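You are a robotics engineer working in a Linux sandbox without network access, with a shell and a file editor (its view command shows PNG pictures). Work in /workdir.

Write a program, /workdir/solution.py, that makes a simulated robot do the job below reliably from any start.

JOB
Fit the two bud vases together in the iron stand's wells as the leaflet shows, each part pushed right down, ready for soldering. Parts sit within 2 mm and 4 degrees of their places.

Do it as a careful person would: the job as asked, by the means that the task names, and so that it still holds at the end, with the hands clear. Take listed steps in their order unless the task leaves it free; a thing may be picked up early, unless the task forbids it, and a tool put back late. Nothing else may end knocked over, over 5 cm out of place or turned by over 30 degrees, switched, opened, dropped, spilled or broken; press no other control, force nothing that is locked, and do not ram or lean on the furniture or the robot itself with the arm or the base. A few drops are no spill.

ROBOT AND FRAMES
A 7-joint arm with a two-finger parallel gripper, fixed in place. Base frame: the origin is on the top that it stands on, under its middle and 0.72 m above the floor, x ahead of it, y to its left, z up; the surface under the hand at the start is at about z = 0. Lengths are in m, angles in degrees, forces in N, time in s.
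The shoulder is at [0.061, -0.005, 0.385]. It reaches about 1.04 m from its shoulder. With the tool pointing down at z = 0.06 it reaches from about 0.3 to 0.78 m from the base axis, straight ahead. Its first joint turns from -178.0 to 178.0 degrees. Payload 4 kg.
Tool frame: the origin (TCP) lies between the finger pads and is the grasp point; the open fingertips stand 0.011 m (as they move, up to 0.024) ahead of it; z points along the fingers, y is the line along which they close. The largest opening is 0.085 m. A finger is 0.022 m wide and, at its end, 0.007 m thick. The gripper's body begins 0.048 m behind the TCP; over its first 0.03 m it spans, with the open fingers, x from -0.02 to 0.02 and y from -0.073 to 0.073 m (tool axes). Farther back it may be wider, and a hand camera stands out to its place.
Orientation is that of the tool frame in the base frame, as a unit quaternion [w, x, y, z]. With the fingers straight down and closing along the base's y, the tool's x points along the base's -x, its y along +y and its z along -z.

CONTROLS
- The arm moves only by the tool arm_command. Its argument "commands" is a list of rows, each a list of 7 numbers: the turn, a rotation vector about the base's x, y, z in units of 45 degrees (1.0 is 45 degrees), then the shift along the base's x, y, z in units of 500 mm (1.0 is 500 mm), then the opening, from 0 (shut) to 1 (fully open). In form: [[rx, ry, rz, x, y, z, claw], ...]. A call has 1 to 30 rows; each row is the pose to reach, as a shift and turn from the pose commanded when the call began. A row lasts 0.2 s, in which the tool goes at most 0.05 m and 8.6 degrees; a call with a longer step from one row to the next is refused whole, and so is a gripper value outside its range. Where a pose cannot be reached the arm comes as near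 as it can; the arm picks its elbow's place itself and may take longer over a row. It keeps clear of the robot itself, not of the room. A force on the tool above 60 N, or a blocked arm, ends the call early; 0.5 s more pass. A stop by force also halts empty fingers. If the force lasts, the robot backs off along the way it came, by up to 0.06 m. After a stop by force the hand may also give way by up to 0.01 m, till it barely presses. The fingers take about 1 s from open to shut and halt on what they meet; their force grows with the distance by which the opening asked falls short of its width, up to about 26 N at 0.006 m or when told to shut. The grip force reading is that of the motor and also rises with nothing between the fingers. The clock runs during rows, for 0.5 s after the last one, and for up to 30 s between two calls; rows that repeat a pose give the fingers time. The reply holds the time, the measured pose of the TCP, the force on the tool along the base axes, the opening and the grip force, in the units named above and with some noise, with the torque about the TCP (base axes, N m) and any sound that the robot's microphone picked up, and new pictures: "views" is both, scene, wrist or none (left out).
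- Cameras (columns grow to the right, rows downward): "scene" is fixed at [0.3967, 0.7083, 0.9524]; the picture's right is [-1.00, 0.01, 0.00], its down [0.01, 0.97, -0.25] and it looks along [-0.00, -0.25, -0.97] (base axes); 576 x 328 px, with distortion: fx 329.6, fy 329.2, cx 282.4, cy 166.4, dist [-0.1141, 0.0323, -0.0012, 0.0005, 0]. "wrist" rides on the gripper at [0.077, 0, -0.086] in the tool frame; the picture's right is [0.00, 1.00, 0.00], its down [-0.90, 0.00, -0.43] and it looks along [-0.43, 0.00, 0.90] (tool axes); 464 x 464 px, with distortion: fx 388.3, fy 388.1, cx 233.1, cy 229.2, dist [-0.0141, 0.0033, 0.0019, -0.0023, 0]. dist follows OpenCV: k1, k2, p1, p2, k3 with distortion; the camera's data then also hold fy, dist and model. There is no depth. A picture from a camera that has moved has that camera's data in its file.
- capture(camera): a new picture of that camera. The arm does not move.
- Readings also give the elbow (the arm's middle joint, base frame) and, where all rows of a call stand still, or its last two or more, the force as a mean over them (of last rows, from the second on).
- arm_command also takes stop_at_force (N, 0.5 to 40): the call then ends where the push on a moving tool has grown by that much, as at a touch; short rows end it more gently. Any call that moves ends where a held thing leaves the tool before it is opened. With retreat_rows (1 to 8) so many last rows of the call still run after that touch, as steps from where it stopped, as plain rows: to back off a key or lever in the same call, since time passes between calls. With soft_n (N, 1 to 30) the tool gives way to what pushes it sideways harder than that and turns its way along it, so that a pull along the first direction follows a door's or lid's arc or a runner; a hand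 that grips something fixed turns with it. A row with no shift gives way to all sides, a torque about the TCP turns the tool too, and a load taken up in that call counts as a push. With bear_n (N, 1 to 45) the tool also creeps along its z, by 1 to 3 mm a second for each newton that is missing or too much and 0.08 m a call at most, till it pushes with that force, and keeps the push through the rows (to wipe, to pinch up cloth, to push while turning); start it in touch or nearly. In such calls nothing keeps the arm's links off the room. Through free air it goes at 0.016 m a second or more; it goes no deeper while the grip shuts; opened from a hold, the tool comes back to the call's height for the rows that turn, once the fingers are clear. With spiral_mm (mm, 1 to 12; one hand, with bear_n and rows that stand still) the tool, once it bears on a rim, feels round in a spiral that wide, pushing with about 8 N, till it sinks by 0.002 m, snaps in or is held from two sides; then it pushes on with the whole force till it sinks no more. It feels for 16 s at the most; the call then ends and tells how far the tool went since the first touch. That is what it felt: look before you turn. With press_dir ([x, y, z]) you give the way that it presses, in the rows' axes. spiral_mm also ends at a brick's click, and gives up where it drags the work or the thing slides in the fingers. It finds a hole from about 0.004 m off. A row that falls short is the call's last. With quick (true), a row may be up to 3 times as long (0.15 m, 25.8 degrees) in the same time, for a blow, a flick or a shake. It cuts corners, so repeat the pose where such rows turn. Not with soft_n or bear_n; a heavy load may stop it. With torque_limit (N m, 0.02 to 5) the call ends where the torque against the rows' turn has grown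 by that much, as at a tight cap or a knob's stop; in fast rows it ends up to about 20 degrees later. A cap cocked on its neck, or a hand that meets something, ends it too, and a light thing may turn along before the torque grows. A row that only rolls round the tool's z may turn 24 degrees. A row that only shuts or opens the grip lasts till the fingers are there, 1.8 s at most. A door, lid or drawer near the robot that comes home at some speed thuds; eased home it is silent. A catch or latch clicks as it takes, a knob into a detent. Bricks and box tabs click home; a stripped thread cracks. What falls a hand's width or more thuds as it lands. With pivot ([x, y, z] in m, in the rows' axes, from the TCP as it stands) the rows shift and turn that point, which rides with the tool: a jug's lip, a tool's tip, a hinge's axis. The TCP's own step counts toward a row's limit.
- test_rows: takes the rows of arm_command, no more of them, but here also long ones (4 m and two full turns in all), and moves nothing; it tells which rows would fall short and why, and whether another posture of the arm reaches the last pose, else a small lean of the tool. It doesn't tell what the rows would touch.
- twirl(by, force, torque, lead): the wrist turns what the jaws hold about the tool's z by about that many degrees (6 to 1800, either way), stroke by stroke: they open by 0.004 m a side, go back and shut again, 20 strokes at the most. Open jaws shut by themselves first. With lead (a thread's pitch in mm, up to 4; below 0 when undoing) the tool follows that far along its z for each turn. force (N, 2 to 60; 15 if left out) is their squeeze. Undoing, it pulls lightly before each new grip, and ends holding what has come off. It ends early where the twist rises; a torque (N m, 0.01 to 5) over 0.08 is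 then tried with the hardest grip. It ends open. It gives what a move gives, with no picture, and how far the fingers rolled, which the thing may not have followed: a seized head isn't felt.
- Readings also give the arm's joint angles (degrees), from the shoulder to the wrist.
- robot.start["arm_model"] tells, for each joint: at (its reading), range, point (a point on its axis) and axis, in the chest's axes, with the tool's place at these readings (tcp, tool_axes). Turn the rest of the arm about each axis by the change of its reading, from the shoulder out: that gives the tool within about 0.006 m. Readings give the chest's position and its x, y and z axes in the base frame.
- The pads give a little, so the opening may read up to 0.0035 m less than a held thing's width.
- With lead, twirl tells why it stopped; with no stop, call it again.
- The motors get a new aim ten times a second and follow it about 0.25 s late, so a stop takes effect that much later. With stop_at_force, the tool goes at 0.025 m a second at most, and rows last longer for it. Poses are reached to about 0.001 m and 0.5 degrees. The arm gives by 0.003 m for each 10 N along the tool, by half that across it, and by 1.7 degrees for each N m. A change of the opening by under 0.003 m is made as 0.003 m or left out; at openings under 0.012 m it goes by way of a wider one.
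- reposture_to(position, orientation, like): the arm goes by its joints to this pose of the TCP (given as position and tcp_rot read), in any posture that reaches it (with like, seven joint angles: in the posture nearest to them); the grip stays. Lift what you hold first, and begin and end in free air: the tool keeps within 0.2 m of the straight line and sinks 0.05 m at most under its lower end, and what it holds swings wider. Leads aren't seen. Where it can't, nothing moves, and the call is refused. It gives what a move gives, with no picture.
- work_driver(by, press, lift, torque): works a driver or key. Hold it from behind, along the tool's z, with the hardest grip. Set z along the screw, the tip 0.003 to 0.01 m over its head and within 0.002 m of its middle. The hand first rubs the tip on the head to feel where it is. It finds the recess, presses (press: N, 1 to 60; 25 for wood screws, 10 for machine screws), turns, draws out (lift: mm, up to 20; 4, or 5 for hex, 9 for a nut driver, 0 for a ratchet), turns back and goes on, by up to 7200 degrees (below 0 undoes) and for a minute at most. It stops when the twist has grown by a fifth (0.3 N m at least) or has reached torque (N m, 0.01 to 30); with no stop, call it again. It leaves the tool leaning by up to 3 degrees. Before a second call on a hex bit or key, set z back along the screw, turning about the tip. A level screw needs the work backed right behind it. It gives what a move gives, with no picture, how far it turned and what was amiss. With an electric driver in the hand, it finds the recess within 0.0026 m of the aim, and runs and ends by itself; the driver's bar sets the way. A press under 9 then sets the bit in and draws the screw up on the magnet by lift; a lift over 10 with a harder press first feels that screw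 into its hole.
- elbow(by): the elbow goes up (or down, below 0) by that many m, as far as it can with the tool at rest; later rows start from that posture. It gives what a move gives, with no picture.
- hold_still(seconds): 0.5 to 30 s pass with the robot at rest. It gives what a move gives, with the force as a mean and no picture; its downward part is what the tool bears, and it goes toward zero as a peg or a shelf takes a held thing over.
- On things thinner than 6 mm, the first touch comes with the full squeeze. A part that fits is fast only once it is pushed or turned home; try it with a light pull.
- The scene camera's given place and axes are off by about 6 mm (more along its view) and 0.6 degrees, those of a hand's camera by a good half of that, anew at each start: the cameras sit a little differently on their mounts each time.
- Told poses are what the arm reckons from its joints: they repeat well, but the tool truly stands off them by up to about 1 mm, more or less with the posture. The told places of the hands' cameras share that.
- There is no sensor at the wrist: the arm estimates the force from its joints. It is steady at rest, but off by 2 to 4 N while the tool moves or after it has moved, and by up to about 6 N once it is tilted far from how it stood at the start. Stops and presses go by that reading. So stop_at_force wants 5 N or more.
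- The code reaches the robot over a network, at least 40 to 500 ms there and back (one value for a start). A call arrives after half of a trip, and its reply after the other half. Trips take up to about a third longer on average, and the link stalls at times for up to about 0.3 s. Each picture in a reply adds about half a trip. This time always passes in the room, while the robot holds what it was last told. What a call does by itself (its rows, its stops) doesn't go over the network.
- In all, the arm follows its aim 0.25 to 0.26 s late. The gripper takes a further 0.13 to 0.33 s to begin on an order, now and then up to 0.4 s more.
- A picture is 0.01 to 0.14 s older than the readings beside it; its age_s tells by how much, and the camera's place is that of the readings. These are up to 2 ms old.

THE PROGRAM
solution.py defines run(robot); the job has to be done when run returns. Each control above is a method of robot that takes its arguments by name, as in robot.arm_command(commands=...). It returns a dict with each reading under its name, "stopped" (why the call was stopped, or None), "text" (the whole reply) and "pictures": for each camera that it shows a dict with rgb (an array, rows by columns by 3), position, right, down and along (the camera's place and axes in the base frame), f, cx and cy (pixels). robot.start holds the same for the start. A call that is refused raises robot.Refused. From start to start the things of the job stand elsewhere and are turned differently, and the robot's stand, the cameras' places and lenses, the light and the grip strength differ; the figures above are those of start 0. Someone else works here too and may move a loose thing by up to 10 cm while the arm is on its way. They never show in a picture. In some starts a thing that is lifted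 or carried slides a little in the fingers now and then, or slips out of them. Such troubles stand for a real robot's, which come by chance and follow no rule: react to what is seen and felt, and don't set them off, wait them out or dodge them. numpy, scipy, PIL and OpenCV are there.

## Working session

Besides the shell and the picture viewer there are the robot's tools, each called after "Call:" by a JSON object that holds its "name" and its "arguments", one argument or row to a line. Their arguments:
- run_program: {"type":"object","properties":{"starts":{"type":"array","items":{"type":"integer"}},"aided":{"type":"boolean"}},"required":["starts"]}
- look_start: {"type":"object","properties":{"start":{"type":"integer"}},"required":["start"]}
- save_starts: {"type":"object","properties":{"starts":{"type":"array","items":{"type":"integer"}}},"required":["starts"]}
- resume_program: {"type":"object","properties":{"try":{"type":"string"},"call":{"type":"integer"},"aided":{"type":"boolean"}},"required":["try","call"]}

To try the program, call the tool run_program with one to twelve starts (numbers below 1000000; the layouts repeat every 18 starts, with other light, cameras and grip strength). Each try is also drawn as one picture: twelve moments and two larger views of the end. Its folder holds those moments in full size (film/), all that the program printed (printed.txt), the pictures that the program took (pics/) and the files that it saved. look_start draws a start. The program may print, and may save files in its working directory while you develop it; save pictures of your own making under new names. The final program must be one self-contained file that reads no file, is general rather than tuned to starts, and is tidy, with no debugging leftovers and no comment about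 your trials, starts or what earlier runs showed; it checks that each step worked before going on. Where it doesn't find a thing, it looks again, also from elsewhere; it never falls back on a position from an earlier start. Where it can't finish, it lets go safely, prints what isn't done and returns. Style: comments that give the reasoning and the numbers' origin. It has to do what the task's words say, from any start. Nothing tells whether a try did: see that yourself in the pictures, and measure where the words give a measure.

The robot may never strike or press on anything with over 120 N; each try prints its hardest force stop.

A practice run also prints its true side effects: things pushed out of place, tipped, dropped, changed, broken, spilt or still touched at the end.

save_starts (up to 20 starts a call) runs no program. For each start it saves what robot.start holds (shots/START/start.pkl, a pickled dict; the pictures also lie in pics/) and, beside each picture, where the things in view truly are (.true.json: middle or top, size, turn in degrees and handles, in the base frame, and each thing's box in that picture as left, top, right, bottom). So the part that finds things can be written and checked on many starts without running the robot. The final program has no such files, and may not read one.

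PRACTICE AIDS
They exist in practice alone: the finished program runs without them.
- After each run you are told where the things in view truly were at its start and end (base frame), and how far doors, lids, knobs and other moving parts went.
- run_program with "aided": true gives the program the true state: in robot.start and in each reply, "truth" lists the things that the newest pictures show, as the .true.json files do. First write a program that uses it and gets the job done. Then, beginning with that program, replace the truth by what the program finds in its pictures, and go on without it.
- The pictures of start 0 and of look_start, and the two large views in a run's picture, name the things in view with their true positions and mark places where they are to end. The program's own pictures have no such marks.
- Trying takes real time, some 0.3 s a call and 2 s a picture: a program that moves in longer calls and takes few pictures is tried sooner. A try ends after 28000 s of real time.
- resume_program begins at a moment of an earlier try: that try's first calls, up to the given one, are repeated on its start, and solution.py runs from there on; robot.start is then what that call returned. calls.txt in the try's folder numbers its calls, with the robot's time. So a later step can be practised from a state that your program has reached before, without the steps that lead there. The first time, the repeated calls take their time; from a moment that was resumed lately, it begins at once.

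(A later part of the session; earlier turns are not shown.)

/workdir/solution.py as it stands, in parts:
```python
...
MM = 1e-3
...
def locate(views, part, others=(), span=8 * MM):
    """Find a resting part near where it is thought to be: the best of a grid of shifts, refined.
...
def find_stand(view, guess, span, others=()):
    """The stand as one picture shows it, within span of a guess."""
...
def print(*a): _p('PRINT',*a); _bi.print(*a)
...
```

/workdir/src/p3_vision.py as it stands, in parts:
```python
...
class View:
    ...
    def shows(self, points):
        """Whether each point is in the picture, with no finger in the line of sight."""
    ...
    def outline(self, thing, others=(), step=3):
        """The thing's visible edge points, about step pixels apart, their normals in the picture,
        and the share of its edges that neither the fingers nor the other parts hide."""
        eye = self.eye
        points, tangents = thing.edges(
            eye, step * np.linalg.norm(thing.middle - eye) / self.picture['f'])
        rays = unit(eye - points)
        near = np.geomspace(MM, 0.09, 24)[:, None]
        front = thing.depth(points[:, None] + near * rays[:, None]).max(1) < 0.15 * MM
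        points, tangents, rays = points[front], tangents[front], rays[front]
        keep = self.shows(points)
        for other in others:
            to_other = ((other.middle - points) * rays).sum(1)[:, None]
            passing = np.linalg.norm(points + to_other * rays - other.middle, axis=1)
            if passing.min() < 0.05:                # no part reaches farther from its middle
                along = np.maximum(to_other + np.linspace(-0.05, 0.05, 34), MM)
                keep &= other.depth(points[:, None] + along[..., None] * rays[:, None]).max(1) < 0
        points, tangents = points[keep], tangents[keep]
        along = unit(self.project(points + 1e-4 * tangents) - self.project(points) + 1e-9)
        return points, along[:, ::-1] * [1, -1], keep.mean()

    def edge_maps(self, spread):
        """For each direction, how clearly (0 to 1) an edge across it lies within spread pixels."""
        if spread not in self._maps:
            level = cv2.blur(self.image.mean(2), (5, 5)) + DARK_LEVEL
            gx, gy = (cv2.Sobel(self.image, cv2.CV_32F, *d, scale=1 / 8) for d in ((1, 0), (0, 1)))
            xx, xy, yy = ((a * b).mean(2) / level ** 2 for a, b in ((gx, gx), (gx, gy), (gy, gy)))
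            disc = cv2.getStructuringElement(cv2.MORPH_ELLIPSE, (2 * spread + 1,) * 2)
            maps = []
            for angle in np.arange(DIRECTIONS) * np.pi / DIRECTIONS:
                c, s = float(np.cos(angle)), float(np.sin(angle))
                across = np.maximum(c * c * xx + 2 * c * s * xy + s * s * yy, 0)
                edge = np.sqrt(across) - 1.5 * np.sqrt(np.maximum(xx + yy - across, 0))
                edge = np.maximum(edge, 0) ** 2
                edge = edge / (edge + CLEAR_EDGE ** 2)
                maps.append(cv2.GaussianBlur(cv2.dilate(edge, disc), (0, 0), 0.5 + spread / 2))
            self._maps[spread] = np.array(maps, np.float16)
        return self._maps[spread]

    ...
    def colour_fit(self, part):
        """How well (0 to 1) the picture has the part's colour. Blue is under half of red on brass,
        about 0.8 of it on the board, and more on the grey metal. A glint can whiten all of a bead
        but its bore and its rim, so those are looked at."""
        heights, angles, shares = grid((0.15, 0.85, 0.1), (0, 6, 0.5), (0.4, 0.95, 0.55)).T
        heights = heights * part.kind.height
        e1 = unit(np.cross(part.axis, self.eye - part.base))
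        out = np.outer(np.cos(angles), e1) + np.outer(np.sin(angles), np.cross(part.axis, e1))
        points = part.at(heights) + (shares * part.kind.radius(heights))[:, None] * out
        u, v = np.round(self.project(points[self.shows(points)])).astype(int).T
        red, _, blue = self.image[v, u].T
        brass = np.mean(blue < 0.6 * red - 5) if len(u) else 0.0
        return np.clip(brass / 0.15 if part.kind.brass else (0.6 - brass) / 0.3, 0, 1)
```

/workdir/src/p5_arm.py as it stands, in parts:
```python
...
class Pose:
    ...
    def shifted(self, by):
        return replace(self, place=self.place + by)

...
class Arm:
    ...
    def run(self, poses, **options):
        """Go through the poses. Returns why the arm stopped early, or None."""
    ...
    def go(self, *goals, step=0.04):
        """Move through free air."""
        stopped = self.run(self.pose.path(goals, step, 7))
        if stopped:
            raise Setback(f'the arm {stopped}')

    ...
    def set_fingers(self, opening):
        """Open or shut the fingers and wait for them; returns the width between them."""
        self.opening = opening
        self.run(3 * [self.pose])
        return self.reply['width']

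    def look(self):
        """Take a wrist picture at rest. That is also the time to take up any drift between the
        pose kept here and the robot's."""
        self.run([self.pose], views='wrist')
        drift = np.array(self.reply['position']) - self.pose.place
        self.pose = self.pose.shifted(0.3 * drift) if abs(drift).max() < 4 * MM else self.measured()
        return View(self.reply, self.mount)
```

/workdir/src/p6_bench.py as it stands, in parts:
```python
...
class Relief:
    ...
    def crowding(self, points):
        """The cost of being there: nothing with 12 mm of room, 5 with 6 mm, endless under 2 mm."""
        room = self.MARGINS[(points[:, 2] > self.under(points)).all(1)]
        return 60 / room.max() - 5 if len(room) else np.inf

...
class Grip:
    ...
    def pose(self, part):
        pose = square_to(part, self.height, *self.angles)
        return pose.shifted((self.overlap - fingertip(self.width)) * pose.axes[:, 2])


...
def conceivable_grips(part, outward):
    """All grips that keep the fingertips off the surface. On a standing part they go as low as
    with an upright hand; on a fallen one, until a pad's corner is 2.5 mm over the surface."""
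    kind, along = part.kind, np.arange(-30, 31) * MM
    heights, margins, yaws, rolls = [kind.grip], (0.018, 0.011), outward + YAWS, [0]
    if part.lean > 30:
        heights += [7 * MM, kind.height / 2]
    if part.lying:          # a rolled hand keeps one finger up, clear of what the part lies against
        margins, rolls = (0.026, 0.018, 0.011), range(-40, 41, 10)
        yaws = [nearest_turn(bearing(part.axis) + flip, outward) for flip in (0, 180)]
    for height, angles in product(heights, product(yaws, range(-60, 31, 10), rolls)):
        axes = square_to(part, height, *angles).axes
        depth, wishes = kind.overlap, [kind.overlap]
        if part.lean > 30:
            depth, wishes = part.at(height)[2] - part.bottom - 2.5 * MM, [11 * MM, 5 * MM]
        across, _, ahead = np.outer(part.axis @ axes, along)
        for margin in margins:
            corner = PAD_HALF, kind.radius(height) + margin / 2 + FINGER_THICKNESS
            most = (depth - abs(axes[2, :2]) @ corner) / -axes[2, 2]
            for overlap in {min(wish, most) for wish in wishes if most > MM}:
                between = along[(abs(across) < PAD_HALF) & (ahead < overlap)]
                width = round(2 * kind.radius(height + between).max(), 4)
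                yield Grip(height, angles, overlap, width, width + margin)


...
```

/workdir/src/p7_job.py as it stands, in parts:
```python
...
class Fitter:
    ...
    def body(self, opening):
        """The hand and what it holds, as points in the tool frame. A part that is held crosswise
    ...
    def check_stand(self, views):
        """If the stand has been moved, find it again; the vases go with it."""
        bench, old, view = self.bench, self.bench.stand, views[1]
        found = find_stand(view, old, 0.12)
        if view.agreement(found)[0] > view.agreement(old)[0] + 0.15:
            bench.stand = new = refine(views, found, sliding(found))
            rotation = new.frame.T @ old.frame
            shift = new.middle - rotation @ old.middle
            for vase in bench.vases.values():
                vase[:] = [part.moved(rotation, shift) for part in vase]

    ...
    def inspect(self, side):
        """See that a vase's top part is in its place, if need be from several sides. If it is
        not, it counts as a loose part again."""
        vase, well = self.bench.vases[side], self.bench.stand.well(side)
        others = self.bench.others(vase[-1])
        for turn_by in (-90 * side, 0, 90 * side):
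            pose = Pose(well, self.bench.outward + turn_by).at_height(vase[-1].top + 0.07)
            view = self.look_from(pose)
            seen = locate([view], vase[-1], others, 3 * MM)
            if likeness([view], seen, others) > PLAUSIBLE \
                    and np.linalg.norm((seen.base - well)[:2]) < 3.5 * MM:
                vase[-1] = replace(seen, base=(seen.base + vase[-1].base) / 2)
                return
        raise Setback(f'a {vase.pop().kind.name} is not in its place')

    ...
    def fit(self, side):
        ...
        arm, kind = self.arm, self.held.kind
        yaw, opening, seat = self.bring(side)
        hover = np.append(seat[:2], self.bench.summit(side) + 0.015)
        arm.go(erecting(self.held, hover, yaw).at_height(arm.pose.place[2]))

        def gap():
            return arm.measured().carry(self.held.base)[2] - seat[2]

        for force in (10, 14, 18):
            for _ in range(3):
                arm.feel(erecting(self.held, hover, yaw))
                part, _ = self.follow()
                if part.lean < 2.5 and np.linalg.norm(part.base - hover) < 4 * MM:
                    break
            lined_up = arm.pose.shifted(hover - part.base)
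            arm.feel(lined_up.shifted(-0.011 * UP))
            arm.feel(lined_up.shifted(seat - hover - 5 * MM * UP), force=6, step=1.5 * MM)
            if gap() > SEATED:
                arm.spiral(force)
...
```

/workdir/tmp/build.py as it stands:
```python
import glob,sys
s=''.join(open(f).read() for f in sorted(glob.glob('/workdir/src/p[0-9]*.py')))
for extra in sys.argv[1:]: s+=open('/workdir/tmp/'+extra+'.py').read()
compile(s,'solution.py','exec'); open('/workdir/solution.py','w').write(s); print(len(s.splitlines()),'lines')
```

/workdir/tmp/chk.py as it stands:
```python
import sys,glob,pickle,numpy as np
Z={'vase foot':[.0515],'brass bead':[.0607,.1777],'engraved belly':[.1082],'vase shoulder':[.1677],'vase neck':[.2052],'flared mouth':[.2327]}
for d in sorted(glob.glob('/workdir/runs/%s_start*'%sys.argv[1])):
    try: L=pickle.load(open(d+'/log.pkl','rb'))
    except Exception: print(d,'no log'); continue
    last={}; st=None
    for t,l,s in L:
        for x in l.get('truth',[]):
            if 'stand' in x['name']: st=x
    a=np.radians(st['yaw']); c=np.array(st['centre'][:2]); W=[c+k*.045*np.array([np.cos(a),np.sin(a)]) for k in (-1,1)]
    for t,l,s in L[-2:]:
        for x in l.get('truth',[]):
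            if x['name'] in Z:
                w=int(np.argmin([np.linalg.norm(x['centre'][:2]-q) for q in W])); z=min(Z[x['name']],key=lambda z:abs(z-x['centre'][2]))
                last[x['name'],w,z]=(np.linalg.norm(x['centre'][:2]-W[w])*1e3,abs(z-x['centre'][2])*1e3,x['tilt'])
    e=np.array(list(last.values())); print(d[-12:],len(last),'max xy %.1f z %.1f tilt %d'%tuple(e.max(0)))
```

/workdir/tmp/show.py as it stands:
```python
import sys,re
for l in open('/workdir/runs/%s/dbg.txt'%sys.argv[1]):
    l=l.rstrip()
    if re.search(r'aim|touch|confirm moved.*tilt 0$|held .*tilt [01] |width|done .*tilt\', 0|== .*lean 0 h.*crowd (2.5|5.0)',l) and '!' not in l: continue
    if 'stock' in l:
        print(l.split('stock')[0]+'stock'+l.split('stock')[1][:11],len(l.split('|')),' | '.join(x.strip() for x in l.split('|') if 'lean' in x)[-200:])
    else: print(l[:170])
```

Call:
{"name": "run_program", "arguments": {
  "starts": [7,10,12,29,31,35],
  "aided": true
}}

```text
start 7: the program ran to its end; ended at 1238 s after 636 calls; force stops 0; side effects: none; picture: runs/018_start7/film.png
truly, at the start (base frame, m): vase foot middle [0.465, 0.455, 0.036], turned -108.0 degrees; vase foot middle [0.252, 0.588, 0.036], turned -20.0 degrees; brass bead middle [0.39, 0.296, 0.017], turned -162.0 degrees; brass bead middle [0.17, 0.581, 0.017], turned 49.0 degrees; engraved belly middle [0.457, 0.226, 0.055], turned -39.0 degrees; engraved belly middle [0.144, 0.502, 0.055], turned -19.0 degrees; vase shoulder middle [0.572, 0.363, 0.036], turned 176.0 degrees; vase shoulder middle [0.223, 0.434, 0.036], turned 6.0 degrees; brass bead middle [0.397, 0.361, 0.017], turned -25.0 degrees; brass bead middle [0.334, 0.316, 0.017], turned -31.0 degrees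; vase neck middle [0.521, 0.282, 0.035], turned 123.0 degrees; vase neck middle [0.374, 0.559, 0.035], turned 154.0 degrees; flared mouth middle [0.299, 0.364, 0.026], turned -121.0 degrees; flared mouth middle [0.23, 0.668, 0.026], turned 135.0 degrees; hand brush middle [0.544, 0.085, 0.039], turned -129.0 degrees; bud vase leaflet middle [0.184, 0.195, 0.133], turned 131.0 degrees
truly, at the end (base frame, m): vase foot middle [0.368, 0.425, 0.052], turned -18.0 degrees; vase foot middle [0.304, 0.489, 0.052], turned -150.0 degrees; brass bead middle [0.368, 0.425, 0.178], turned -23.0 degrees; brass bead middle [0.304, 0.488, 0.178], turned -52.0 degrees; engraved belly middle [0.368, 0.425, 0.108], turned 139.0 degrees; engraved belly middle [0.304, 0.489, 0.108], turned 171.0 degrees; vase shoulder middle [0.304, 0.489, 0.168], turned 97.0 degrees; vase shoulder middle [0.368, 0.424, 0.168], turned 105.0 degrees; brass bead middle [0.368, 0.425, 0.061], turned -4.0 degrees; brass bead middle [0.304, 0.489, 0.061], turned -161.0 degrees; vase neck middle [0.304, 0.488, 0.205], turned 104.0 degrees; vase neck middle [0.368, 0.425, 0.205], turned -116.0 degrees; flared mouth middle [0.368, 0.425, 0.233], turned -161.0 degrees; flared mouth middle [0.304, 0.488, 0.233], turned -20.0 degrees; iron soldering stand middle [0.336, 0.456, 0.023], turned 135.0 degrees; vase parts board middle [0.336, 0.456, 0.01], turned 135.0 degrees
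Setback: a shoulder has to be put down elsewhere first.
Setback: a shoulder has to be put down elsewhere first.
Both vases are fitted.

start 10: the program ran to its end; ended at 1491 s after 644 calls; force stops 0; side effects: none; picture: runs/018_start10/film.png
truly, at the start (base frame, m): vase foot middle [0.595, 0.073, 0.036], turned 74.0 degrees; vase foot middle [0.61, 0.32, 0.036], turned -10.0 degrees; brass bead middle [0.617, -0.121, 0.017], turned -162.0 degrees; brass bead middle [0.498, 0.302, 0.017], turned 155.0 degrees; engraved belly middle [0.44, -0.09, 0.055], turned 90.0 degrees; engraved belly middle [0.434, 0.391, 0.055], turned 176.0 degrees; vase shoulder middle [0.529, -0.068, 0.036], turned 21.0 degrees; vase shoulder middle [0.44, 0.275, 0.036], turned 90.0 degrees; brass bead middle [0.549, 0.004, 0.017], turned -39.0 degrees; brass bead middle [0.445, 0.196, 0.017], turned -5.0 degrees; vase neck middle [0.62, 0.005, 0.035], turned 156.0 degrees; vase neck middle [0.532, 0.362, 0.035], turned -134.0 degrees; flared mouth middle [0.6, 0.143, 0.026], turned -175.0 degrees; flared mouth middle [0.609, 0.394, 0.026], turned 163.0 degrees; hand brush middle [0.395, -0.275, 0.039], turned -174.0 degrees; water dish middle [0.642, -0.255, 0.028], turned 90.0 degrees
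truly, at the end (base frame, m): vase foot middle [0.51, 0.09, 0.052], turned 154.0 degrees; vase foot middle [0.511, 0.18, 0.052], turned -150.0 degrees; brass bead middle [0.511, 0.18, 0.178], turned 178.0 degrees; brass bead middle [0.51, 0.091, 0.178], turned -156.0 degrees; engraved belly middle [0.511, 0.18, 0.108], turned 50.0 degrees; engraved belly middle [0.51, 0.09, 0.108], turned -153.0 degrees; vase shoulder middle [0.51, 0.09, 0.168], turned 111.0 degrees; vase shoulder middle [0.51, 0.18, 0.168], turned 15.0 degrees; brass bead middle [0.511, 0.18, 0.061], turned -130.0 degrees; brass bead middle [0.51, 0.09, 0.061], turned 85.0 degrees; vase neck middle [0.511, 0.09, 0.205], turned -114.0 degrees; vase neck middle [0.51, 0.18, 0.205], turned 95.0 degrees; flared mouth middle [0.51, 0.089, 0.233], turned 169.0 degrees; flared mouth middle [0.51, 0.18, 0.233], turned 3.0 degrees; iron soldering stand middle [0.51, 0.135, 0.023], turned 90.0 degrees; vase parts board middle [0.51, 0.135, 0.01], turned 90.0 degrees
Setback: a shoulder has to be put down elsewhere first.
Setback: a shoulder has to be put down elsewhere first.
Setback: a mouth is not where it was.
Both vases are fitted.

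start 12: the program ran to its end; ended at 1245 s after 638 calls; force stops 0; side effects: none; picture: runs/018_start12/film.png
truly, at the start (base frame, m): vase foot middle [0.255, 0.4, 0.036], turned -89.0 degrees; vase foot middle [0.348, 0.569, 0.036], turned 156.0 degrees; brass bead middle [0.298, 0.343, 0.017], turned -110.0 degrees; brass bead middle [0.248, 0.562, 0.017], turned 84.0 degrees; engraved belly middle [0.482, 0.237, 0.055], turned -137.0 degrees; engraved belly middle [0.1, 0.551, 0.055], turned -111.0 degrees; vase shoulder middle [0.532, 0.356, 0.036], turned 116.0 degrees; vase shoulder middle [0.187, 0.506, 0.036], turned 135.0 degrees; brass bead middle [0.398, 0.344, 0.017], turned 37.0 degrees; brass bead middle [0.465, 0.418, 0.017], turned 66.0 degrees; vase neck middle [0.389, 0.286, 0.035], turned -173.0 degrees; vase neck middle [0.173, 0.626, 0.035], turned 135.0 degrees; flared mouth middle [0.442, 0.484, 0.026], turned -71.0 degrees; flared mouth middle [0.23, 0.668, 0.026], turned 135.0 degrees; bud vase leaflet middle [0.207, 0.211, 0.133], turned 139.0 degrees; iron soldering stand middle [0.336, 0.456, 0.023], turned 135.0 degrees
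truly, at the end (base frame, m): vase foot middle [0.368, 0.425, 0.052], turned -69.0 degrees; vase foot middle [0.304, 0.488, 0.052], turned 127.0 degrees; brass bead middle [0.304, 0.488, 0.178], turned 20.0 degrees; brass bead middle [0.304, 0.488, 0.061], turned -46.0 degrees; engraved belly middle [0.304, 0.488, 0.108], turned 173.0 degrees; engraved belly middle [0.368, 0.425, 0.108], turned -101.0 degrees; vase shoulder middle [0.304, 0.488, 0.168], turned 26.0 degrees; vase shoulder middle [0.368, 0.425, 0.168], turned 81.0 degrees; brass bead middle [0.368, 0.425, 0.061], turned 126.0 degrees; brass bead middle [0.368, 0.425, 0.178], turned 155.0 degrees; vase neck middle [0.368, 0.425, 0.205], turned -9.0 degrees; vase neck middle [0.304, 0.488, 0.205], turned 15.0 degrees; flared mouth middle [0.368, 0.425, 0.233], turned 19.0 degrees; flared mouth middle [0.304, 0.488, 0.233], turned -6.0 degrees; iron soldering stand middle [0.336, 0.456, 0.023], turned 135.0 degrees; vase parts board middle [0.336, 0.456, 0.01], turned 135.0 degrees
Setback: a shoulder has to be put down elsewhere first.
Setback: a shoulder has to be put down elsewhere first.
Both vases are fitted.

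start 29: the program ran to its end; ended at 1776 s after 814 calls; force stops 0; side effects: none; picture: runs/018_start29/film.png
truly, at the start (base frame, m): vase foot middle [0.495, 0.402, 0.036], turned 173.0 degrees; vase foot middle [0.344, 0.566, 0.036], turned 106.0 degrees; brass bead middle [0.476, 0.302, 0.017], turned 168.0 degrees; brass bead middle [0.258, 0.637, 0.017], turned -56.0 degrees; engraved belly middle [0.445, 0.247, 0.055], turned 135.0 degrees; engraved belly middle [0.095, 0.554, 0.055], turned -100.0 degrees; vase shoulder middle [0.255, 0.418, 0.036], turned 50.0 degrees; vase shoulder middle [0.216, 0.567, 0.036], turned 136.0 degrees; brass bead middle [0.421, 0.378, 0.017], turned 135.0 degrees; brass bead middle [0.379, 0.337, 0.017], turned 73.0 degrees; vase neck middle [0.402, 0.284, 0.035], turned 50.0 degrees; vase neck middle [0.158, 0.587, 0.035], turned 76.0 degrees; flared mouth middle [0.432, 0.486, 0.026], turned -162.0 degrees; flared mouth middle [0.226, 0.706, 0.026], turned 105.0 degrees; bud vase leaflet middle [0.098, 0.278, 0.133], turned 133.0 degrees; iron soldering stand middle [0.336, 0.456, 0.023], turned 135.0 degrees
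truly, at the end (base frame, m): vase foot middle [0.305, 0.488, 0.052], turned 116.0 degrees; vase foot middle [0.367, 0.425, 0.052], turned -165.0 degrees; brass bead middle [0.304, 0.488, 0.178], turned 118.0 degrees; brass bead middle [0.367, 0.425, 0.178], turned -29.0 degrees; engraved belly middle [0.367, 0.425, 0.108], turned -85.0 degrees; engraved belly middle [0.304, 0.488, 0.108], turned 90.0 degrees; vase shoulder middle [0.368, 0.425, 0.168], turned -56.0 degrees; vase shoulder middle [0.304, 0.488, 0.168], turned 36.0 degrees; brass bead middle [0.368, 0.425, 0.061], turned 165.0 degrees; brass bead middle [0.305, 0.488, 0.061], turned -58.0 degrees; vase neck middle [0.368, 0.424, 0.205], turned -170.0 degrees; vase neck middle [0.304, 0.488, 0.205], turned 28.0 degrees; flared mouth middle [0.367, 0.425, 0.233], turned -72.0 degrees; flared mouth middle [0.304, 0.487, 0.233], turned -45.0 degrees; iron soldering stand middle [0.336, 0.456, 0.023], turned 135.0 degrees; vase parts board middle [0.336, 0.456, 0.01], turned 135.0 degrees
Setback: a foot has to be put down elsewhere first.
Setback: a shoulder has to be put down elsewhere first.
Setback: a shoulder has to be put down elsewhere first.
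Setback: a shoulder has to be put down elsewhere first.
Setback: the arm stopped in row 3: the held thing left the tool; the commanded pose is now the measured one.
Both vases are fitted.

start 31: the program ran to its end; ended at 1079 s after 597 calls; force stops 0; side effects: none; picture: runs/018_start31/film.png
truly, at the start (base frame, m): vase foot middle [0.429, 0.199, 0.036], turned 140.0 degrees; vase foot middle [0.526, 0.264, 0.036], turned -156.0 degrees; brass bead middle [0.575, 0.015, 0.017], turned -154.0 degrees; brass bead middle [0.438, 0.038, 0.017], turned 91.0 degrees; engraved belly middle [0.596, -0.06, 0.055], turned 28.0 degrees; engraved belly middle [0.451, 0.386, 0.055], turned -134.0 degrees; vase shoulder middle [0.424, -0.046, 0.036], turned 20.0 degrees; vase shoulder middle [0.44, 0.275, 0.036], turned 90.0 degrees; brass bead middle [0.584, 0.112, 0.017], turned -13.0 degrees; brass bead middle [0.59, 0.177, 0.017], turned 0.0 degrees; vase neck middle [0.509, -0.043, 0.035], turned 7.0 degrees; vase neck middle [0.53, 0.321, 0.035], turned 100.0 degrees; flared mouth middle [0.429, 0.099, 0.026], turned 162.0 degrees; flared mouth middle [0.585, 0.36, 0.026], turned 90.0 degrees; iron soldering stand middle [0.51, 0.135, 0.023], turned 90.0 degrees; vase parts board middle [0.51, 0.135, 0.01], turned 90.0 degrees
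truly, at the end (base frame, m): vase foot middle [0.511, 0.18, 0.052], turned -9.0 degrees; vase foot middle [0.51, 0.09, 0.052], turned -103.0 degrees; brass bead middle [0.511, 0.18, 0.178], turned -175.0 degrees; brass bead middle [0.51, 0.09, 0.178], turned -78.0 degrees; engraved belly middle [0.51, 0.09, 0.108], turned 118.0 degrees; engraved belly middle [0.511, 0.18, 0.108], turned 88.0 degrees; vase shoulder middle [0.51, 0.18, 0.168], turned -10.0 degrees; vase shoulder middle [0.51, 0.09, 0.168], turned -97.0 degrees; brass bead middle [0.51, 0.091, 0.061], turned 76.0 degrees; brass bead middle [0.511, 0.179, 0.061], turned -91.0 degrees; vase neck middle [0.51, 0.18, 0.205], turned -81.0 degrees; vase neck middle [0.51, 0.09, 0.205], turned 121.0 degrees; flared mouth middle [0.51, 0.09, 0.233], turned 122.0 degrees; flared mouth middle [0.51, 0.179, 0.233], turned -40.0 degrees; iron soldering stand middle [0.51, 0.135, 0.023], turned 90.0 degrees; vase parts board middle [0.51, 0.135, 0.01], turned 90.0 degrees
Setback: a shoulder has to be put down elsewhere first.
Both vases are fitted.

start 35: the program ran to its end; ended at 1251 s after 623 calls; force stops 0; side effects: none; picture: runs/018_start35/film.png
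truly, at the start (base frame, m): vase foot middle [0.658, -0.032, 0.036], turned 130.0 degrees; vase foot middle [0.665, 0.203, 0.036], turned -129.0 degrees; brass bead middle [0.66, 0.054, 0.017], turned 26.0 degrees; brass bead middle [0.638, 0.1, 0.017], turned -91.0 degrees; engraved belly middle [0.496, -0.174, 0.055], turned 39.0 degrees; engraved belly middle [0.458, 0.17, 0.055], turned 115.0 degrees; vase shoulder middle [0.49, -0.055, 0.036], turned 90.0 degrees; vase shoulder middle [0.467, 0.029, 0.036], turned -48.0 degrees; brass bead middle [0.525, 0.209, 0.017], turned 106.0 degrees; brass bead middle [0.452, 0.338, 0.017], turned 132.0 degrees; vase neck middle [0.561, -0.032, 0.035], turned 165.0 degrees; vase neck middle [0.591, 0.294, 0.035], turned 108.0 degrees; flared mouth middle [0.633, -0.16, 0.026], turned 179.0 degrees; flared mouth middle [0.508, 0.289, 0.026], turned 95.0 degrees; bud vase leaflet middle [0.282, 0.152, 0.133], turned 97.0 degrees; iron soldering stand middle [0.56, 0.085, 0.023], turned 90.0 degrees
truly, at the end (base frame, m): vase foot middle [0.56, 0.13, 0.052], turned 39.0 degrees; vase foot middle [0.56, 0.041, 0.052], turned 11.0 degrees; brass bead middle [0.56, 0.041, 0.178], turned 116.0 degrees; brass bead middle [0.561, 0.041, 0.061], turned 48.0 degrees; engraved belly middle [0.561, 0.13, 0.108], turned -1.0 degrees; engraved belly middle [0.561, 0.041, 0.108], turned 125.0 degrees; vase shoulder middle [0.56, 0.13, 0.168], turned 54.0 degrees; vase shoulder middle [0.56, 0.041, 0.168], turned -8.0 degrees; brass bead middle [0.561, 0.13, 0.061], turned 16.0 degrees; brass bead middle [0.56, 0.129, 0.178], turned 12.0 degrees; vase neck middle [0.561, 0.041, 0.205], turned -15.0 degrees; vase neck middle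 [0.56, 0.13, 0.205], turned 137.0 degrees; flared mouth middle [0.56, 0.13, 0.233], turned 139.0 degrees; flared mouth middle [0.561, 0.041, 0.233], turned 72.0 degrees; iron soldering stand middle [0.56, 0.085, 0.023], turned 90.0 degrees; vase parts board middle [0.56, 0.085, 0.01], turned 90.0 degrees
Setback: a neck has to be put down elsewhere first.
Setback: the arm stopped in row 4: the held thing left the tool; the commanded pose is now the measured one.
Both vases are fitted.
```

```bash
cd /workdir && python3 tmp/chk.py 018; for s in 29 35; do echo == $s; python3 tmp/show.py 018_start$s | cut -c1-170 | head -70; done; grep -h cpu runs/018_*/dbg.txt
```

```text
/018_start10 14 max xy 1.0 z 0.5 tilt 0
/018_start12 14 max xy 0.8 z 0.5 tilt 0
/018_start29 14 max xy 1.2 z 0.5 tilt 0
/018_start31 14 max xy 1.4 z 0.5 tilt 0
/018_start35 14 max xy 1.4 z 0.5 tilt 0
s/018_start7 14 max xy 1.2 z 0.5 tilt 0
== 29
  32.4 #13 calibrate [335.8 455.6  34. ] 134.96 [0.74, 0.72, 0.82, 0.67, 0.72, 0.73] [[0.336, 0.456, 0.023]]
  47.1 #20 stock False 60s  14 
 104.3 #31 stock True 2s mo 14 
 143.9 #50   ! stopped stopped in row 24: the force on the tool changed by as much as was ask [1.2 0.5 5.8] [-2.2, -2.7, -0.8] {'stop_at_force': 7}
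 146.7 #52   ! laid foot [-169.7   56.7   36.9]
 164.1 #60 stock False 88s  14 foo 0.59 [-186   51   29] lean 120
 221.2 #71 stock True 1s mo 14 foo 0.55 [-185   51   29] lean 120
 261.5 #92   ! laid shoulder [113.1 -56.6  39.6]
 279.4 #100 stock False 73s  14 foo 0.63 [-186   51   29] lean 120 | sho 0.52 [107 -52  29] lean 118
 336.6 #111 stock True 1s mo 14 foo 0.57 [-185   51   29] lean 119 | sho 0.52 [108 -52  28] lean 117
 361.2 #126   unreachable [245.5 626.   41.3] -45 -65
 361.2 #127   unreachable [212.1 629.8  41.3] -75 -65
 361.2 #127   ! experiment setback no spot
 381.3 #136   ! set down [215.6 655.5  91.1] 75 -3
 397.1 #144 stock True 3s mo 14 foo 0.61 [-185   50   29] lean 119 | sho 0.55 [107 -52  28] lean 117
 397.1 #144 PRINT experiment over
 414.0 #150 stock True 1s mo 14 foo 0.60 [-186   51   30] lean 119 | sho 0.55 [108 -52  27] lean 117
 463.2 #182 == foot [-186.   51.   30.] lean 119 h 7 yaw 88 tilt -40 roll 0 ov 11.0 open 74 crowd 1.0
 468.0 #184   confirm moved [-0.1 -0.2 -0.6] like 0.61 err [-1.3  0.   0.1] tilt 120
 468.0 #185 == foot [-186.   51.   29.] lean 119 h 7 yaw 88 tilt -40 roll 0 ov 11.0 open 74 crowd 0.0
 474.2 #188   confirm moved [ 0.4 -0.3 -0.6] like 0.56 err [-1.5  0.2 -0.9] tilt 120
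 478.6 #191   confirm moved [ 0.   0.2 -0.1] like 0.57 err [-1.4  0.1 -1.1] tilt 120
 482.5 #194   held [-31.5   0.1   4.7] lean 120.8 like 0.54 err [-1.3 -0.2 -1.1] tilt 120 z 40.0 F [0.2, -2.7, -1.4]
 483.6 #195 PRINT Setback: a foot has to be put down elsewhere first.
 485.7 #197   held [-31.5   0.1   4.8] lean 120.9 like 0.57 err [-1.6 -0.2 -0.6] tilt 120 z 59.5 F [-1.0, -0.6, -2.7]
 505.1 #204   ! set down [531.3 351.8  80.5] 105 40
 520.5 #211 stock False 46s  13 sho 0.59 [107 -52  27] lean 117
 577.6 #222 stock True 1s mo 13 sho 0.55 [108 -52  27] lean 117
 627.0 #254 == bead [-115.    5.   17.] lean 0 h 5 yaw 70 tilt 0 roll 0 ov 3.0 open 46 crowd 1.0
 835.4 #382 == shoulder [108. -52.  27.] lean 117 h 7 yaw 126 tilt 0 roll -10 ov 5.0 open 80 crowd 1.0
 846.8 #385   confirm moved [1.7 0.2 0.4] like 0.67 err [-1.5  0.5 -0.7] tilt 119
 846.8 #386 == shoulder [107. -51.  27.] lean 118 h 7 yaw 126 tilt 0 roll -10 ov 5.0 open 80 crowd 1.0
 852.9 #389   confirm moved [ 0.2 -0.2  0.3] like 0.64 err [-1.7  0.5 -0.4] tilt 119
 857.1 #392   confirm moved [0.3 0.2 0.6] like 0.57 err [-1.9  0.4  0.1] tilt 119
 861.0 #395   held [-29.2  -4.   31. ] lean 119.3 like 0.40 err [-1.4  3.  -0.4] tilt 119 z 39.3 F [0.1, -0.8, 1.0]
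 862.2 #396 PRINT Setback: a shoulder has to be put down elsewhere first.
 864.2 #398   held [-24.6  -6.6  45.8] lean 148.3 like 0.47 err [-3.1  1.9 -9.9] tilt 119 z 58.5 F [-2.3, 0.7, -3.5]
 894.0 #407   ! set down [460.4 379.8  88.1] -75 50
 912.4 #415 stock False 79s  8 sho 0.47 [-94  55  29] lean 118
 969.7 #426 stock True 1s mo 8 sho 0.54 [-94  54  29] lean 118
 969.7 #427 == shoulder [-94.  54.  29.] lean 118 h 7 yaw 64 tilt -20 roll 0 ov 5.0 open 72 crowd 10.0
 979.4 #430   confirm moved [ 1.1  0.1 -0.4] like 0.57 err [-0.4 -0.2 -0.1] tilt 120
 979.4 #431 == shoulder [-94.  55.  29.] lean 117 h 7 yaw 64 tilt -20 roll 0 ov 5.0 open 80 crowd 10.0
 987.0 #434   confirm moved [ 0.  -0.  -0.4] like 0.47 err [-0.5 -0.2 -0.6] tilt 120
 991.5 #437   confirm moved [ 0.  -0.1 -0.5] like 0.48 err [-0.6 -0.2 -1.1] tilt 120
 995.4 #440   held [22.4  0.3 40. ] lean 118.1 like 0.49 err [-0.9 -0.3 -1.8] tilt 120 z 38.5 F [3.4, -2.4, -0.9]
 996.5 #441 PRINT Setback: a shoulder has to be put down elsewhere first.
 998.6 #443   held [22.  -0.  40.5] lean 118.2 like 0.48 err [-0.7 -0.7 -1.7] tilt 120 z 57.7 F [0.5, -0.5, -2.9]
1016.3 #450   ! set down [463.6 386.2  85.2] 105 -60
1032.7 #457 stock False 81s  8 sho 0.45 [-95  66  29] lean 118
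1089.9 #468 stock False 128s 8 sho 0.50 [-95  65  29] lean 118
1136.0 #476 stock True 54s m 8 sho 0.50 [-95  65  29] lean 118
1136.0 #477   unreachable [457.  428.5  50.3] 94 30
1136.0 #478   unreachable [457.  428.5  50.3] -86 -30
1136.0 #479   unreachable [457.4 429.4  51.7] 94 30
1136.0 #480   unreachable [457.4 429.4  51.7] -86 -30
1136.0 #481 == shoulder [-95.  65.  29.] lean 118 h 7 yaw 60 tilt 10 roll 20 ov 7.1 open 72 crowd 25.0
1173.3 #483   confirm moved [ 0.2 -0.1 -0.3] like 0.53 err [-0.4 -0.   0.1] tilt 120
1173.3 #484 == shoulder [-95.  65.  29.] lean 118 h 7 yaw 60 tilt 20 roll 20 ov 5.0 open 72 crowd 10.0
1180.2 #487   confirm moved [ 0.4 -0.1  0.1] like 0.65 err [-0.7 -0.3 -0.2] tilt 120
1184.6 #490   confirm moved [-0.3  0.2  0.4] like 0.61 err [-0.5 -0.2  0.2] tilt 120
1188.8 #493   held [32.4  0.  21.5] lean 119.4 like 0.57 err [-0.4 -0.5  0.2] tilt 120 z 41.0 F [0.2, 0.2, -0.3]
1190.0 #494 PRINT Setback: a shoulder has to be put down elsewhere first.
1192.0 #496   held [32.3 -0.1 21.6] lean 119.4 like 0.61 err [-0.6 -0.5  0.6] tilt 120 z 60.4 F [0.7, 1.2, -2.6]
1211.8 #503   ! set down [462.1 392.2  79.8] 105 -60
1228.8 #511 stock False 82s  8 
1286.1 #522 stock True 1s mo 8 
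1303.2 #530 stock True 1s mo 8 
1429.0 #608   ! stopped stopped in row 3: the held thing left the tool; the commanded pose is  [ 0.1 -0.3  0.1] [-1.4, -0.5, -0.9] {}
1429.0 #608 PRINT Setback: the arm stopped in row 3: the held thing left the tool; the commanded pose is now the measured one.
== 35
  34.8 #13 calibrate [559.7  85.2  34. ] 89.98 [0.85, 0.77, 0.92, 0.78, 0.79, 0.81] [[0.56, 0.085, 0.023]]
  49.9 #20 stock True 9s be 14 
 102.0 #41   ! laid foot [160.   -0.1  36.9]
 120.7 #49 stock True 49s b 14 foo 0.72 [161   0  36] lean 90
 186.9 #69   ! laid neck [120.   40.   33.5]
 205.5 #77 stock True 18s b 14 foo 0.71 [161   0  36] lean 90 | nec 0.75 [117  42  23] lean 90
 262.6 #97   ! laid mouth [-160.    40.1   30.8]
 281.2 #105 stock True 15s b 14 foo 0.74 [161   0  36] lean 90 | mou 0.66 [-162   36   29] lean 69 | nec 0.76 [117  42  23] lean 90
 281.2 #105 PRINT experiment over
 310.3 #111 stock True 1s be 14 foo 0.74 [162   0  36] lean 90 | mou 0.71 [-162   36   29] lean 69 | nec 0.74 [117  42  23] lean 90
 310.3 #112 == foot [162.   0.  36.] lean 90 h 39 yaw 120 tilt -50 roll 0 ov 5.0 open 39 crowd 5.0
 321.5 #115   confirm moved [ 0.1 -1.2 -0. ] like 0.64 err [-1.3  0.4 -0.2] tilt 90
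 321.5 #116 == foot [160.   1.  36.] lean 90 h 39 yaw 120 tilt -50 roll -10 ov 5.0 open 39 crowd 2.5
 329.1 #119   confirm moved [ 0.4 -0.3 -0.6] like 0.71 err [-1.8  0.2 -0.6] tilt 90
 333.7 #122   confirm moved [0.1 0.1 0.5] like 0.75 err [-1.8  0.1 -0.1] tilt 90
 337.8 #125   held [-0.3 -0.1 18.6] lean 90.3 like 0.73 err [-1.9 -0.  -0.3] tilt 90 z 35.8 F [-1.6, -0.1, 0.2]
 349.0 #131   held [-0.2 -0.2 18.7] lean 2.2 like 0.66 err [-0.7 -0.3  0. ] tilt 2 z 119.9 F [-2.0, -1.7, -1.6]
 795.5 #399 == bead [ 254. -108.   17.] lean 0 h 5 yaw 30 tilt 0 roll 0 ov 3.0 open 46 crowd 10.0
 802.6 #402 == bead [ 253. -108.   17.] lean 0 h 5 yaw 30 tilt 0 roll 0 ov 3.0 open 46 crowd 10.0
 905.6 #462 == neck [117.  42.  23.] lean 90 h 7 yaw 120 tilt 0 roll 0 ov 8.7 open 48 crowd 2.5
 911.9 #464   confirm moved [-0.2 -0.4 -0.1] like 0.81 err [-0.3  0.1  0.8] tilt 91
 911.9 #465 == neck [117.  41.  23.] lean 90 h 7 yaw 120 tilt 0 roll 0 ov 8.7 open 48 crowd 2.5
 919.1 #468   confirm moved [0.2 0.1 0.1] like 0.77 err [-0.3 -0.1  0.9] tilt 91
 923.6 #471   confirm moved [ 0.2 -0.4 -0. ] like 0.76 err [-0.7  0.1  0.9] tilt 91
 927.6 #474   held [-27.9  -0.1  15.1] lean 91.2 like 0.68 err [-0.9  0.7  1.1] tilt 91 z 23.5 F [-1.8, 1.1, -1.3]
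 929.1 #475 PRINT Setback: a neck has to be put down elsewhere first.
 931.2 #477   held [-28.    0.   15.1] lean 91.3 like 0.70 err [-0.4  0.8  0.8] tilt 91 z 43.3 F [-2.5, -0.6, -1.5]
 956.0 #485   ! set down [610.3 266.7  77.6] -60 50
 973.8 #493 stock True 17s m 3 mou 0.70 [-161   36   29] lean 69 | nec 0.76 [214  30  23] lean 89
 973.8 #494 == neck [214.  30.  23.] lean 89 h 35 yaw 116 tilt 30 roll 0 ov 3.5 open 48 crowd 10.0
1000.6 #497   confirm moved [-0.5 -0.4 -0. ] like 0.72 err [0.4 0.4 0.9] tilt 91
1000.6 #498 == neck [214.  30.  23.] lean 90 h 35 yaw 117 tilt 30 roll 0 ov 3.3 open 48 crowd 10.0
1007.0 #501   confirm moved [-0.2  0.9  0.1] like 0.70 err [1.3 0.3 1.1] tilt 91
1011.2 #504   confirm moved [-0.2 -0.5 -0.1] like 0.74 err [1.  0.6 0.9] tilt 91
1015.3 #507   held [-0.2 -0.  21. ] lean 89.8 like 0.71 err [1.1 0.7 0.7] tilt 90 z 22.6 F [-1.6, 0.0, -1.3]
1054.5 #528 == mouth [-161.   36.   29.] lean 69 h 27 yaw 85 tilt -30 roll 0 ov 11.0 open 70 crowd 0.0
1064.8 #531   confirm moved [-0.4  0.2  0.1] like 0.64 err [-0.1  0.4  1. ] tilt 70
1064.8 #532 == mouth [-161.   36.   29.] lean 70 h 27 yaw 85 tilt -40 roll 0 ov 11.0 open 70 crowd 0.0
1071.4 #535   confirm moved [-0.  -1.1 -0.3] like 0.74 err [-1.2  0.4  0.6] tilt 70
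1076.0 #538   confirm moved [-0.1 -0.3 -0.3] like 0.74 err [-1.6  0.4  0.4] tilt 70
1080.0 #541   held [ 0.1 -0.1 10.9] lean 70.6 like 0.67 err [-1.3 -0.2  0.5] tilt 70 z 23.9 F [-2.4, 0.2, 0.9]
1083.2 #544   ! stopped stopped in row 4: the held thing left the tool; the commanded pose is  [ -0.4   0.4 -28.5] [0.2, -0.4, -0.7] {}
1083.2 #544 PRINT Setback: the arm stopped in row 4: the held thing left the tool; the commanded pose is now the measured one.
1100.7 #552 stock True 18s m 2 mou 0.76 [-183  -16   28] lean 70
1100.7 #553 == mouth [-183.  -16.   28.] lean 70 h 27 yaw 13 tilt 30 roll 0 ov 11.0 open 62 crowd 2.5
1126.8 #555   confirm moved [-0.4  0.3 -0. ] like 0.78 err [-0.4  0.5  0.2] tilt 70
1126.8 #556 == mouth [-183.  -16.   28.] lean 70 h 27 yaw 13 tilt 30 roll 0 ov 5.0 open 70 crowd 0.0
1133.1 #559   confirm moved [ 0.1 -0.6 -0.2] like 0.76 err [-0.4  0.   0. ] tilt 70
1137.5 #562   confirm moved [0.  0.1 0.5] like 0.72 err [-0.4 -0.   0.6] tilt 70
1141.5 #565   held [-0.3  0.  17.2] lean 70.5 like 0.75 err [-0.6  1.1  0.6] tilt 70 z 23.9 F [-0.5, -0.6, -1.9]
1152.7 #571   held [-0.2  0.1 17. ] lean 1.6 like 0.77 err [-0.9  0.9  0.9] tilt 5 z 287.9 F [-1.4, 0.1, -1.1]
1157.8 #574   held [-0.3  0.  17.1] lean 1.0 like 0.76 err [-0.8  0.   2.1] tilt 4 z 242.3 F [-2.6, -0.8, 0.8]
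1166.3 #579   held [-0.3 -0.  17.1] lean 1.7 like 0.77 err [-0.7  0.3  1.7] tilt 4 z 220.0 F [-1.1, 0.1, 1.7]
1250.6 #623 PRINT Both vases are fitted.
1250.6 #623 cpu 198
1490.7 #644 cpu 234
1245.2 #638 cpu 223
1775.7 #814 cpu 796
1078.7 #597 cpu 171
1250.6 #623 cpu 198
1238.4 #636 cpu 210
```

View /workdir/runs/018_start29/film.png

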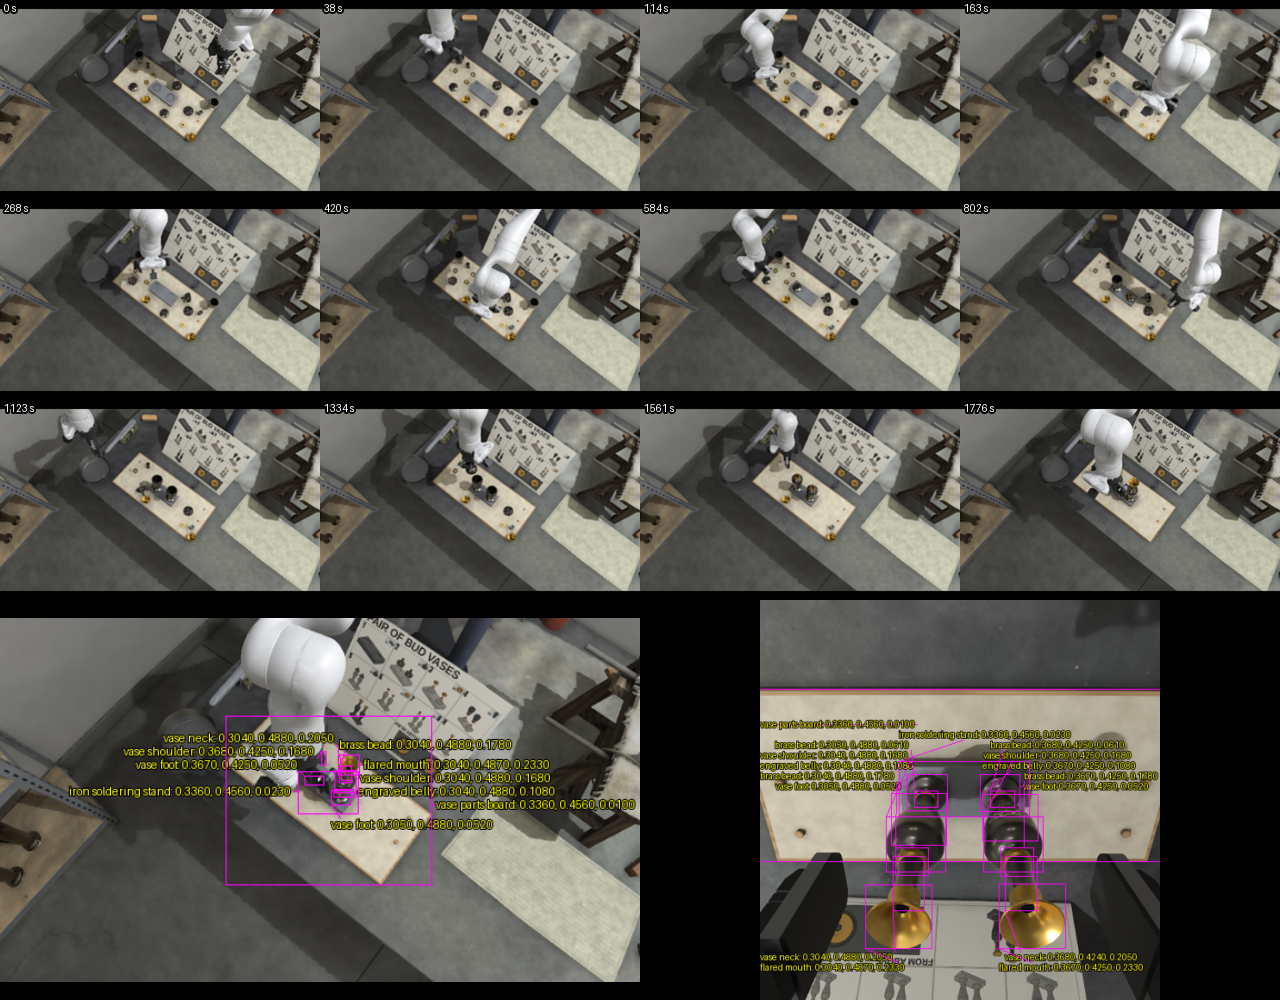

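```bash
cd /workdir && python3 tmp/build.py && cp solution.py /tmp/before.py && python3 - <<'E'
def sub(f,a,b):
    s=open('src/'+f).read(); assert s.count(a)==1,(f,a,s.count(a)); open('src/'+f,'w').write(s.replace(a,b))
sub('p3_vision.py','''                edge = np.sqrt(across) - 1.5 *''','''                # This leaves only edges within 34 degrees (a slope of 1 in 1.5) of the direction.
                edge = np.sqrt(across) - 1.5 *''')
sub('p3_vision.py','''        return np.clip(brass / 0.15 if''','''        # Polished metal mirrors its surroundings, so neither kind shows its own colour all over.
        return np.clip(brass / 0.15 if''')
sub('p3_vision.py','''        keep = self.shows(points)
        for other in others:
''','''        keep = self.shows(points)
        for other in others:
''')
sub('p3_vision.py','''        near = np.geomspace(MM, 0.09, 24)[:, None]
''','''        near = np.geomspace(MM, 0.09, 24)[:, None]  # as far as the longest part could hide itself
''')
sub('p5_arm.py','''        """Move through free air."""''','''        """Move through free air, in rows a little short of the 0.05 m and 8.6 degrees allowed."""''')
sub('p5_arm.py','''        self.run(3 * [self.pose])
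''','''        self.run(3 * [self.pose])                   # they may start up to 0.7 s late
''')
sub('p5_arm.py','''        self.pose = self.pose.shifted(0.3 * drift) if''','''        # Poses are reached to a millimetre, so only a share of a small difference is true drift.
        self.pose = self.pose.shifted(0.3 * drift) if''')
sub('p6_bench.py','''    """The cost of being there: nothing with 12 mm of room, 5 with 6 mm, endless under 2 mm."""''',
 '''    """The cost of being there: nothing with 12 mm of room, 5 with 6 mm, endless under 2 mm,
        which is what the sight and the arm together may be off. Other costs are scaled to it."""''')
sub('p6_bench.py','''    kind, along = part.kind, np.arange(-30, 31) * MM
''','''    kind, along = part.kind, np.arange(-30, 31) * MM
    # The open fingers leave 9 mm at each side, or 5.5 mm where it is cramped.
''')
sub('p7_job.py','''        for force in (10, 14, 18):
            for _ in range(3):
''','''        # Line up by eye 15 mm over the joint, then go down until it touches. If it has caught on a
        # rim, feel for the way in. Failing that, lift it and try again with a firmer push.
        for force in (10, 14, 18):
            for _ in range(3):
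''')
sub('p7_job.py','''            seen = locate([view], vase[-1], others, 3 * MM)
''','''            seen = locate([view], vase[-1], others, 3 * MM)
            # 2 mm as the job allows, and 1.5 mm for what one picture may be off.
''')
sub('p7_job.py','''        found = find_stand(view, old, 0.12)
''','''        found = find_stand(view, old, 0.12)         # things may be moved by up to 0.1 m
''')
E
awk 'length>100{print FILENAME": "FNR": "$0}' src/*.py; python3 tmp/build.py; python3 - <<'E'
import ast
def norm(p):
    t=ast.parse(open(p).read())
    for n in ast.walk(t):
        if isinstance(n,(ast.FunctionDef,ast.ClassDef,ast.Module)) and ast.get_docstring(n): n.body=n.body[1:]
    return ast.dump(t)
print('code unchanged:',norm('/tmp/before.py')==norm('/workdir/solution.py'))
E
grep -n -i -E "truth|open\(|pickle|trial|start [0-9]|debug|earlier" solution.py; tail -30 solution.py; cp solution.py old/solution_final1.py; md5sum solution.py
```

```text
1504 lines
1512 lines
code unchanged: True
                if self.held.kind is not kind or grip.height != kind.grip:
                    raise Setback(f'a {self.held.kind.name} has to be put down elsewhere first')
                self.fit(side)
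            except Setback as setback:
                print(f'Setback: {setback}.')
                settled, progress = False, len(self.bench.built) if self.bench else 0
                setbacks[progress] += 1
                if setbacks[progress] > PATIENCE:
                    return

    def finish(self):
        """Take the empty hand clear, and tell what is not done."""
        if not self.bench:
            print('Not done: the stand was not found, and no part was touched.')
            return
        for step in (self.free_hand, self.withdraw):
            for _ in range(3):
                try:
                    step()
                    break
                except Setback as setback:
                    print(f'Setback: {setback}.')
        left = ', '.join(f'{n} x {kind.name}' for kind, n in self.bench.left_to_fit().items())
        print(f'Not done: still to be fitted are {left}.' if left else 'Both vases are fitted.')


def run(robot):
    fitter = Fitter(robot)
    fitter.build()
    fitter.finish()
e18ef36bf27fbb3624af20a7ca76ed3d  solution.py
```

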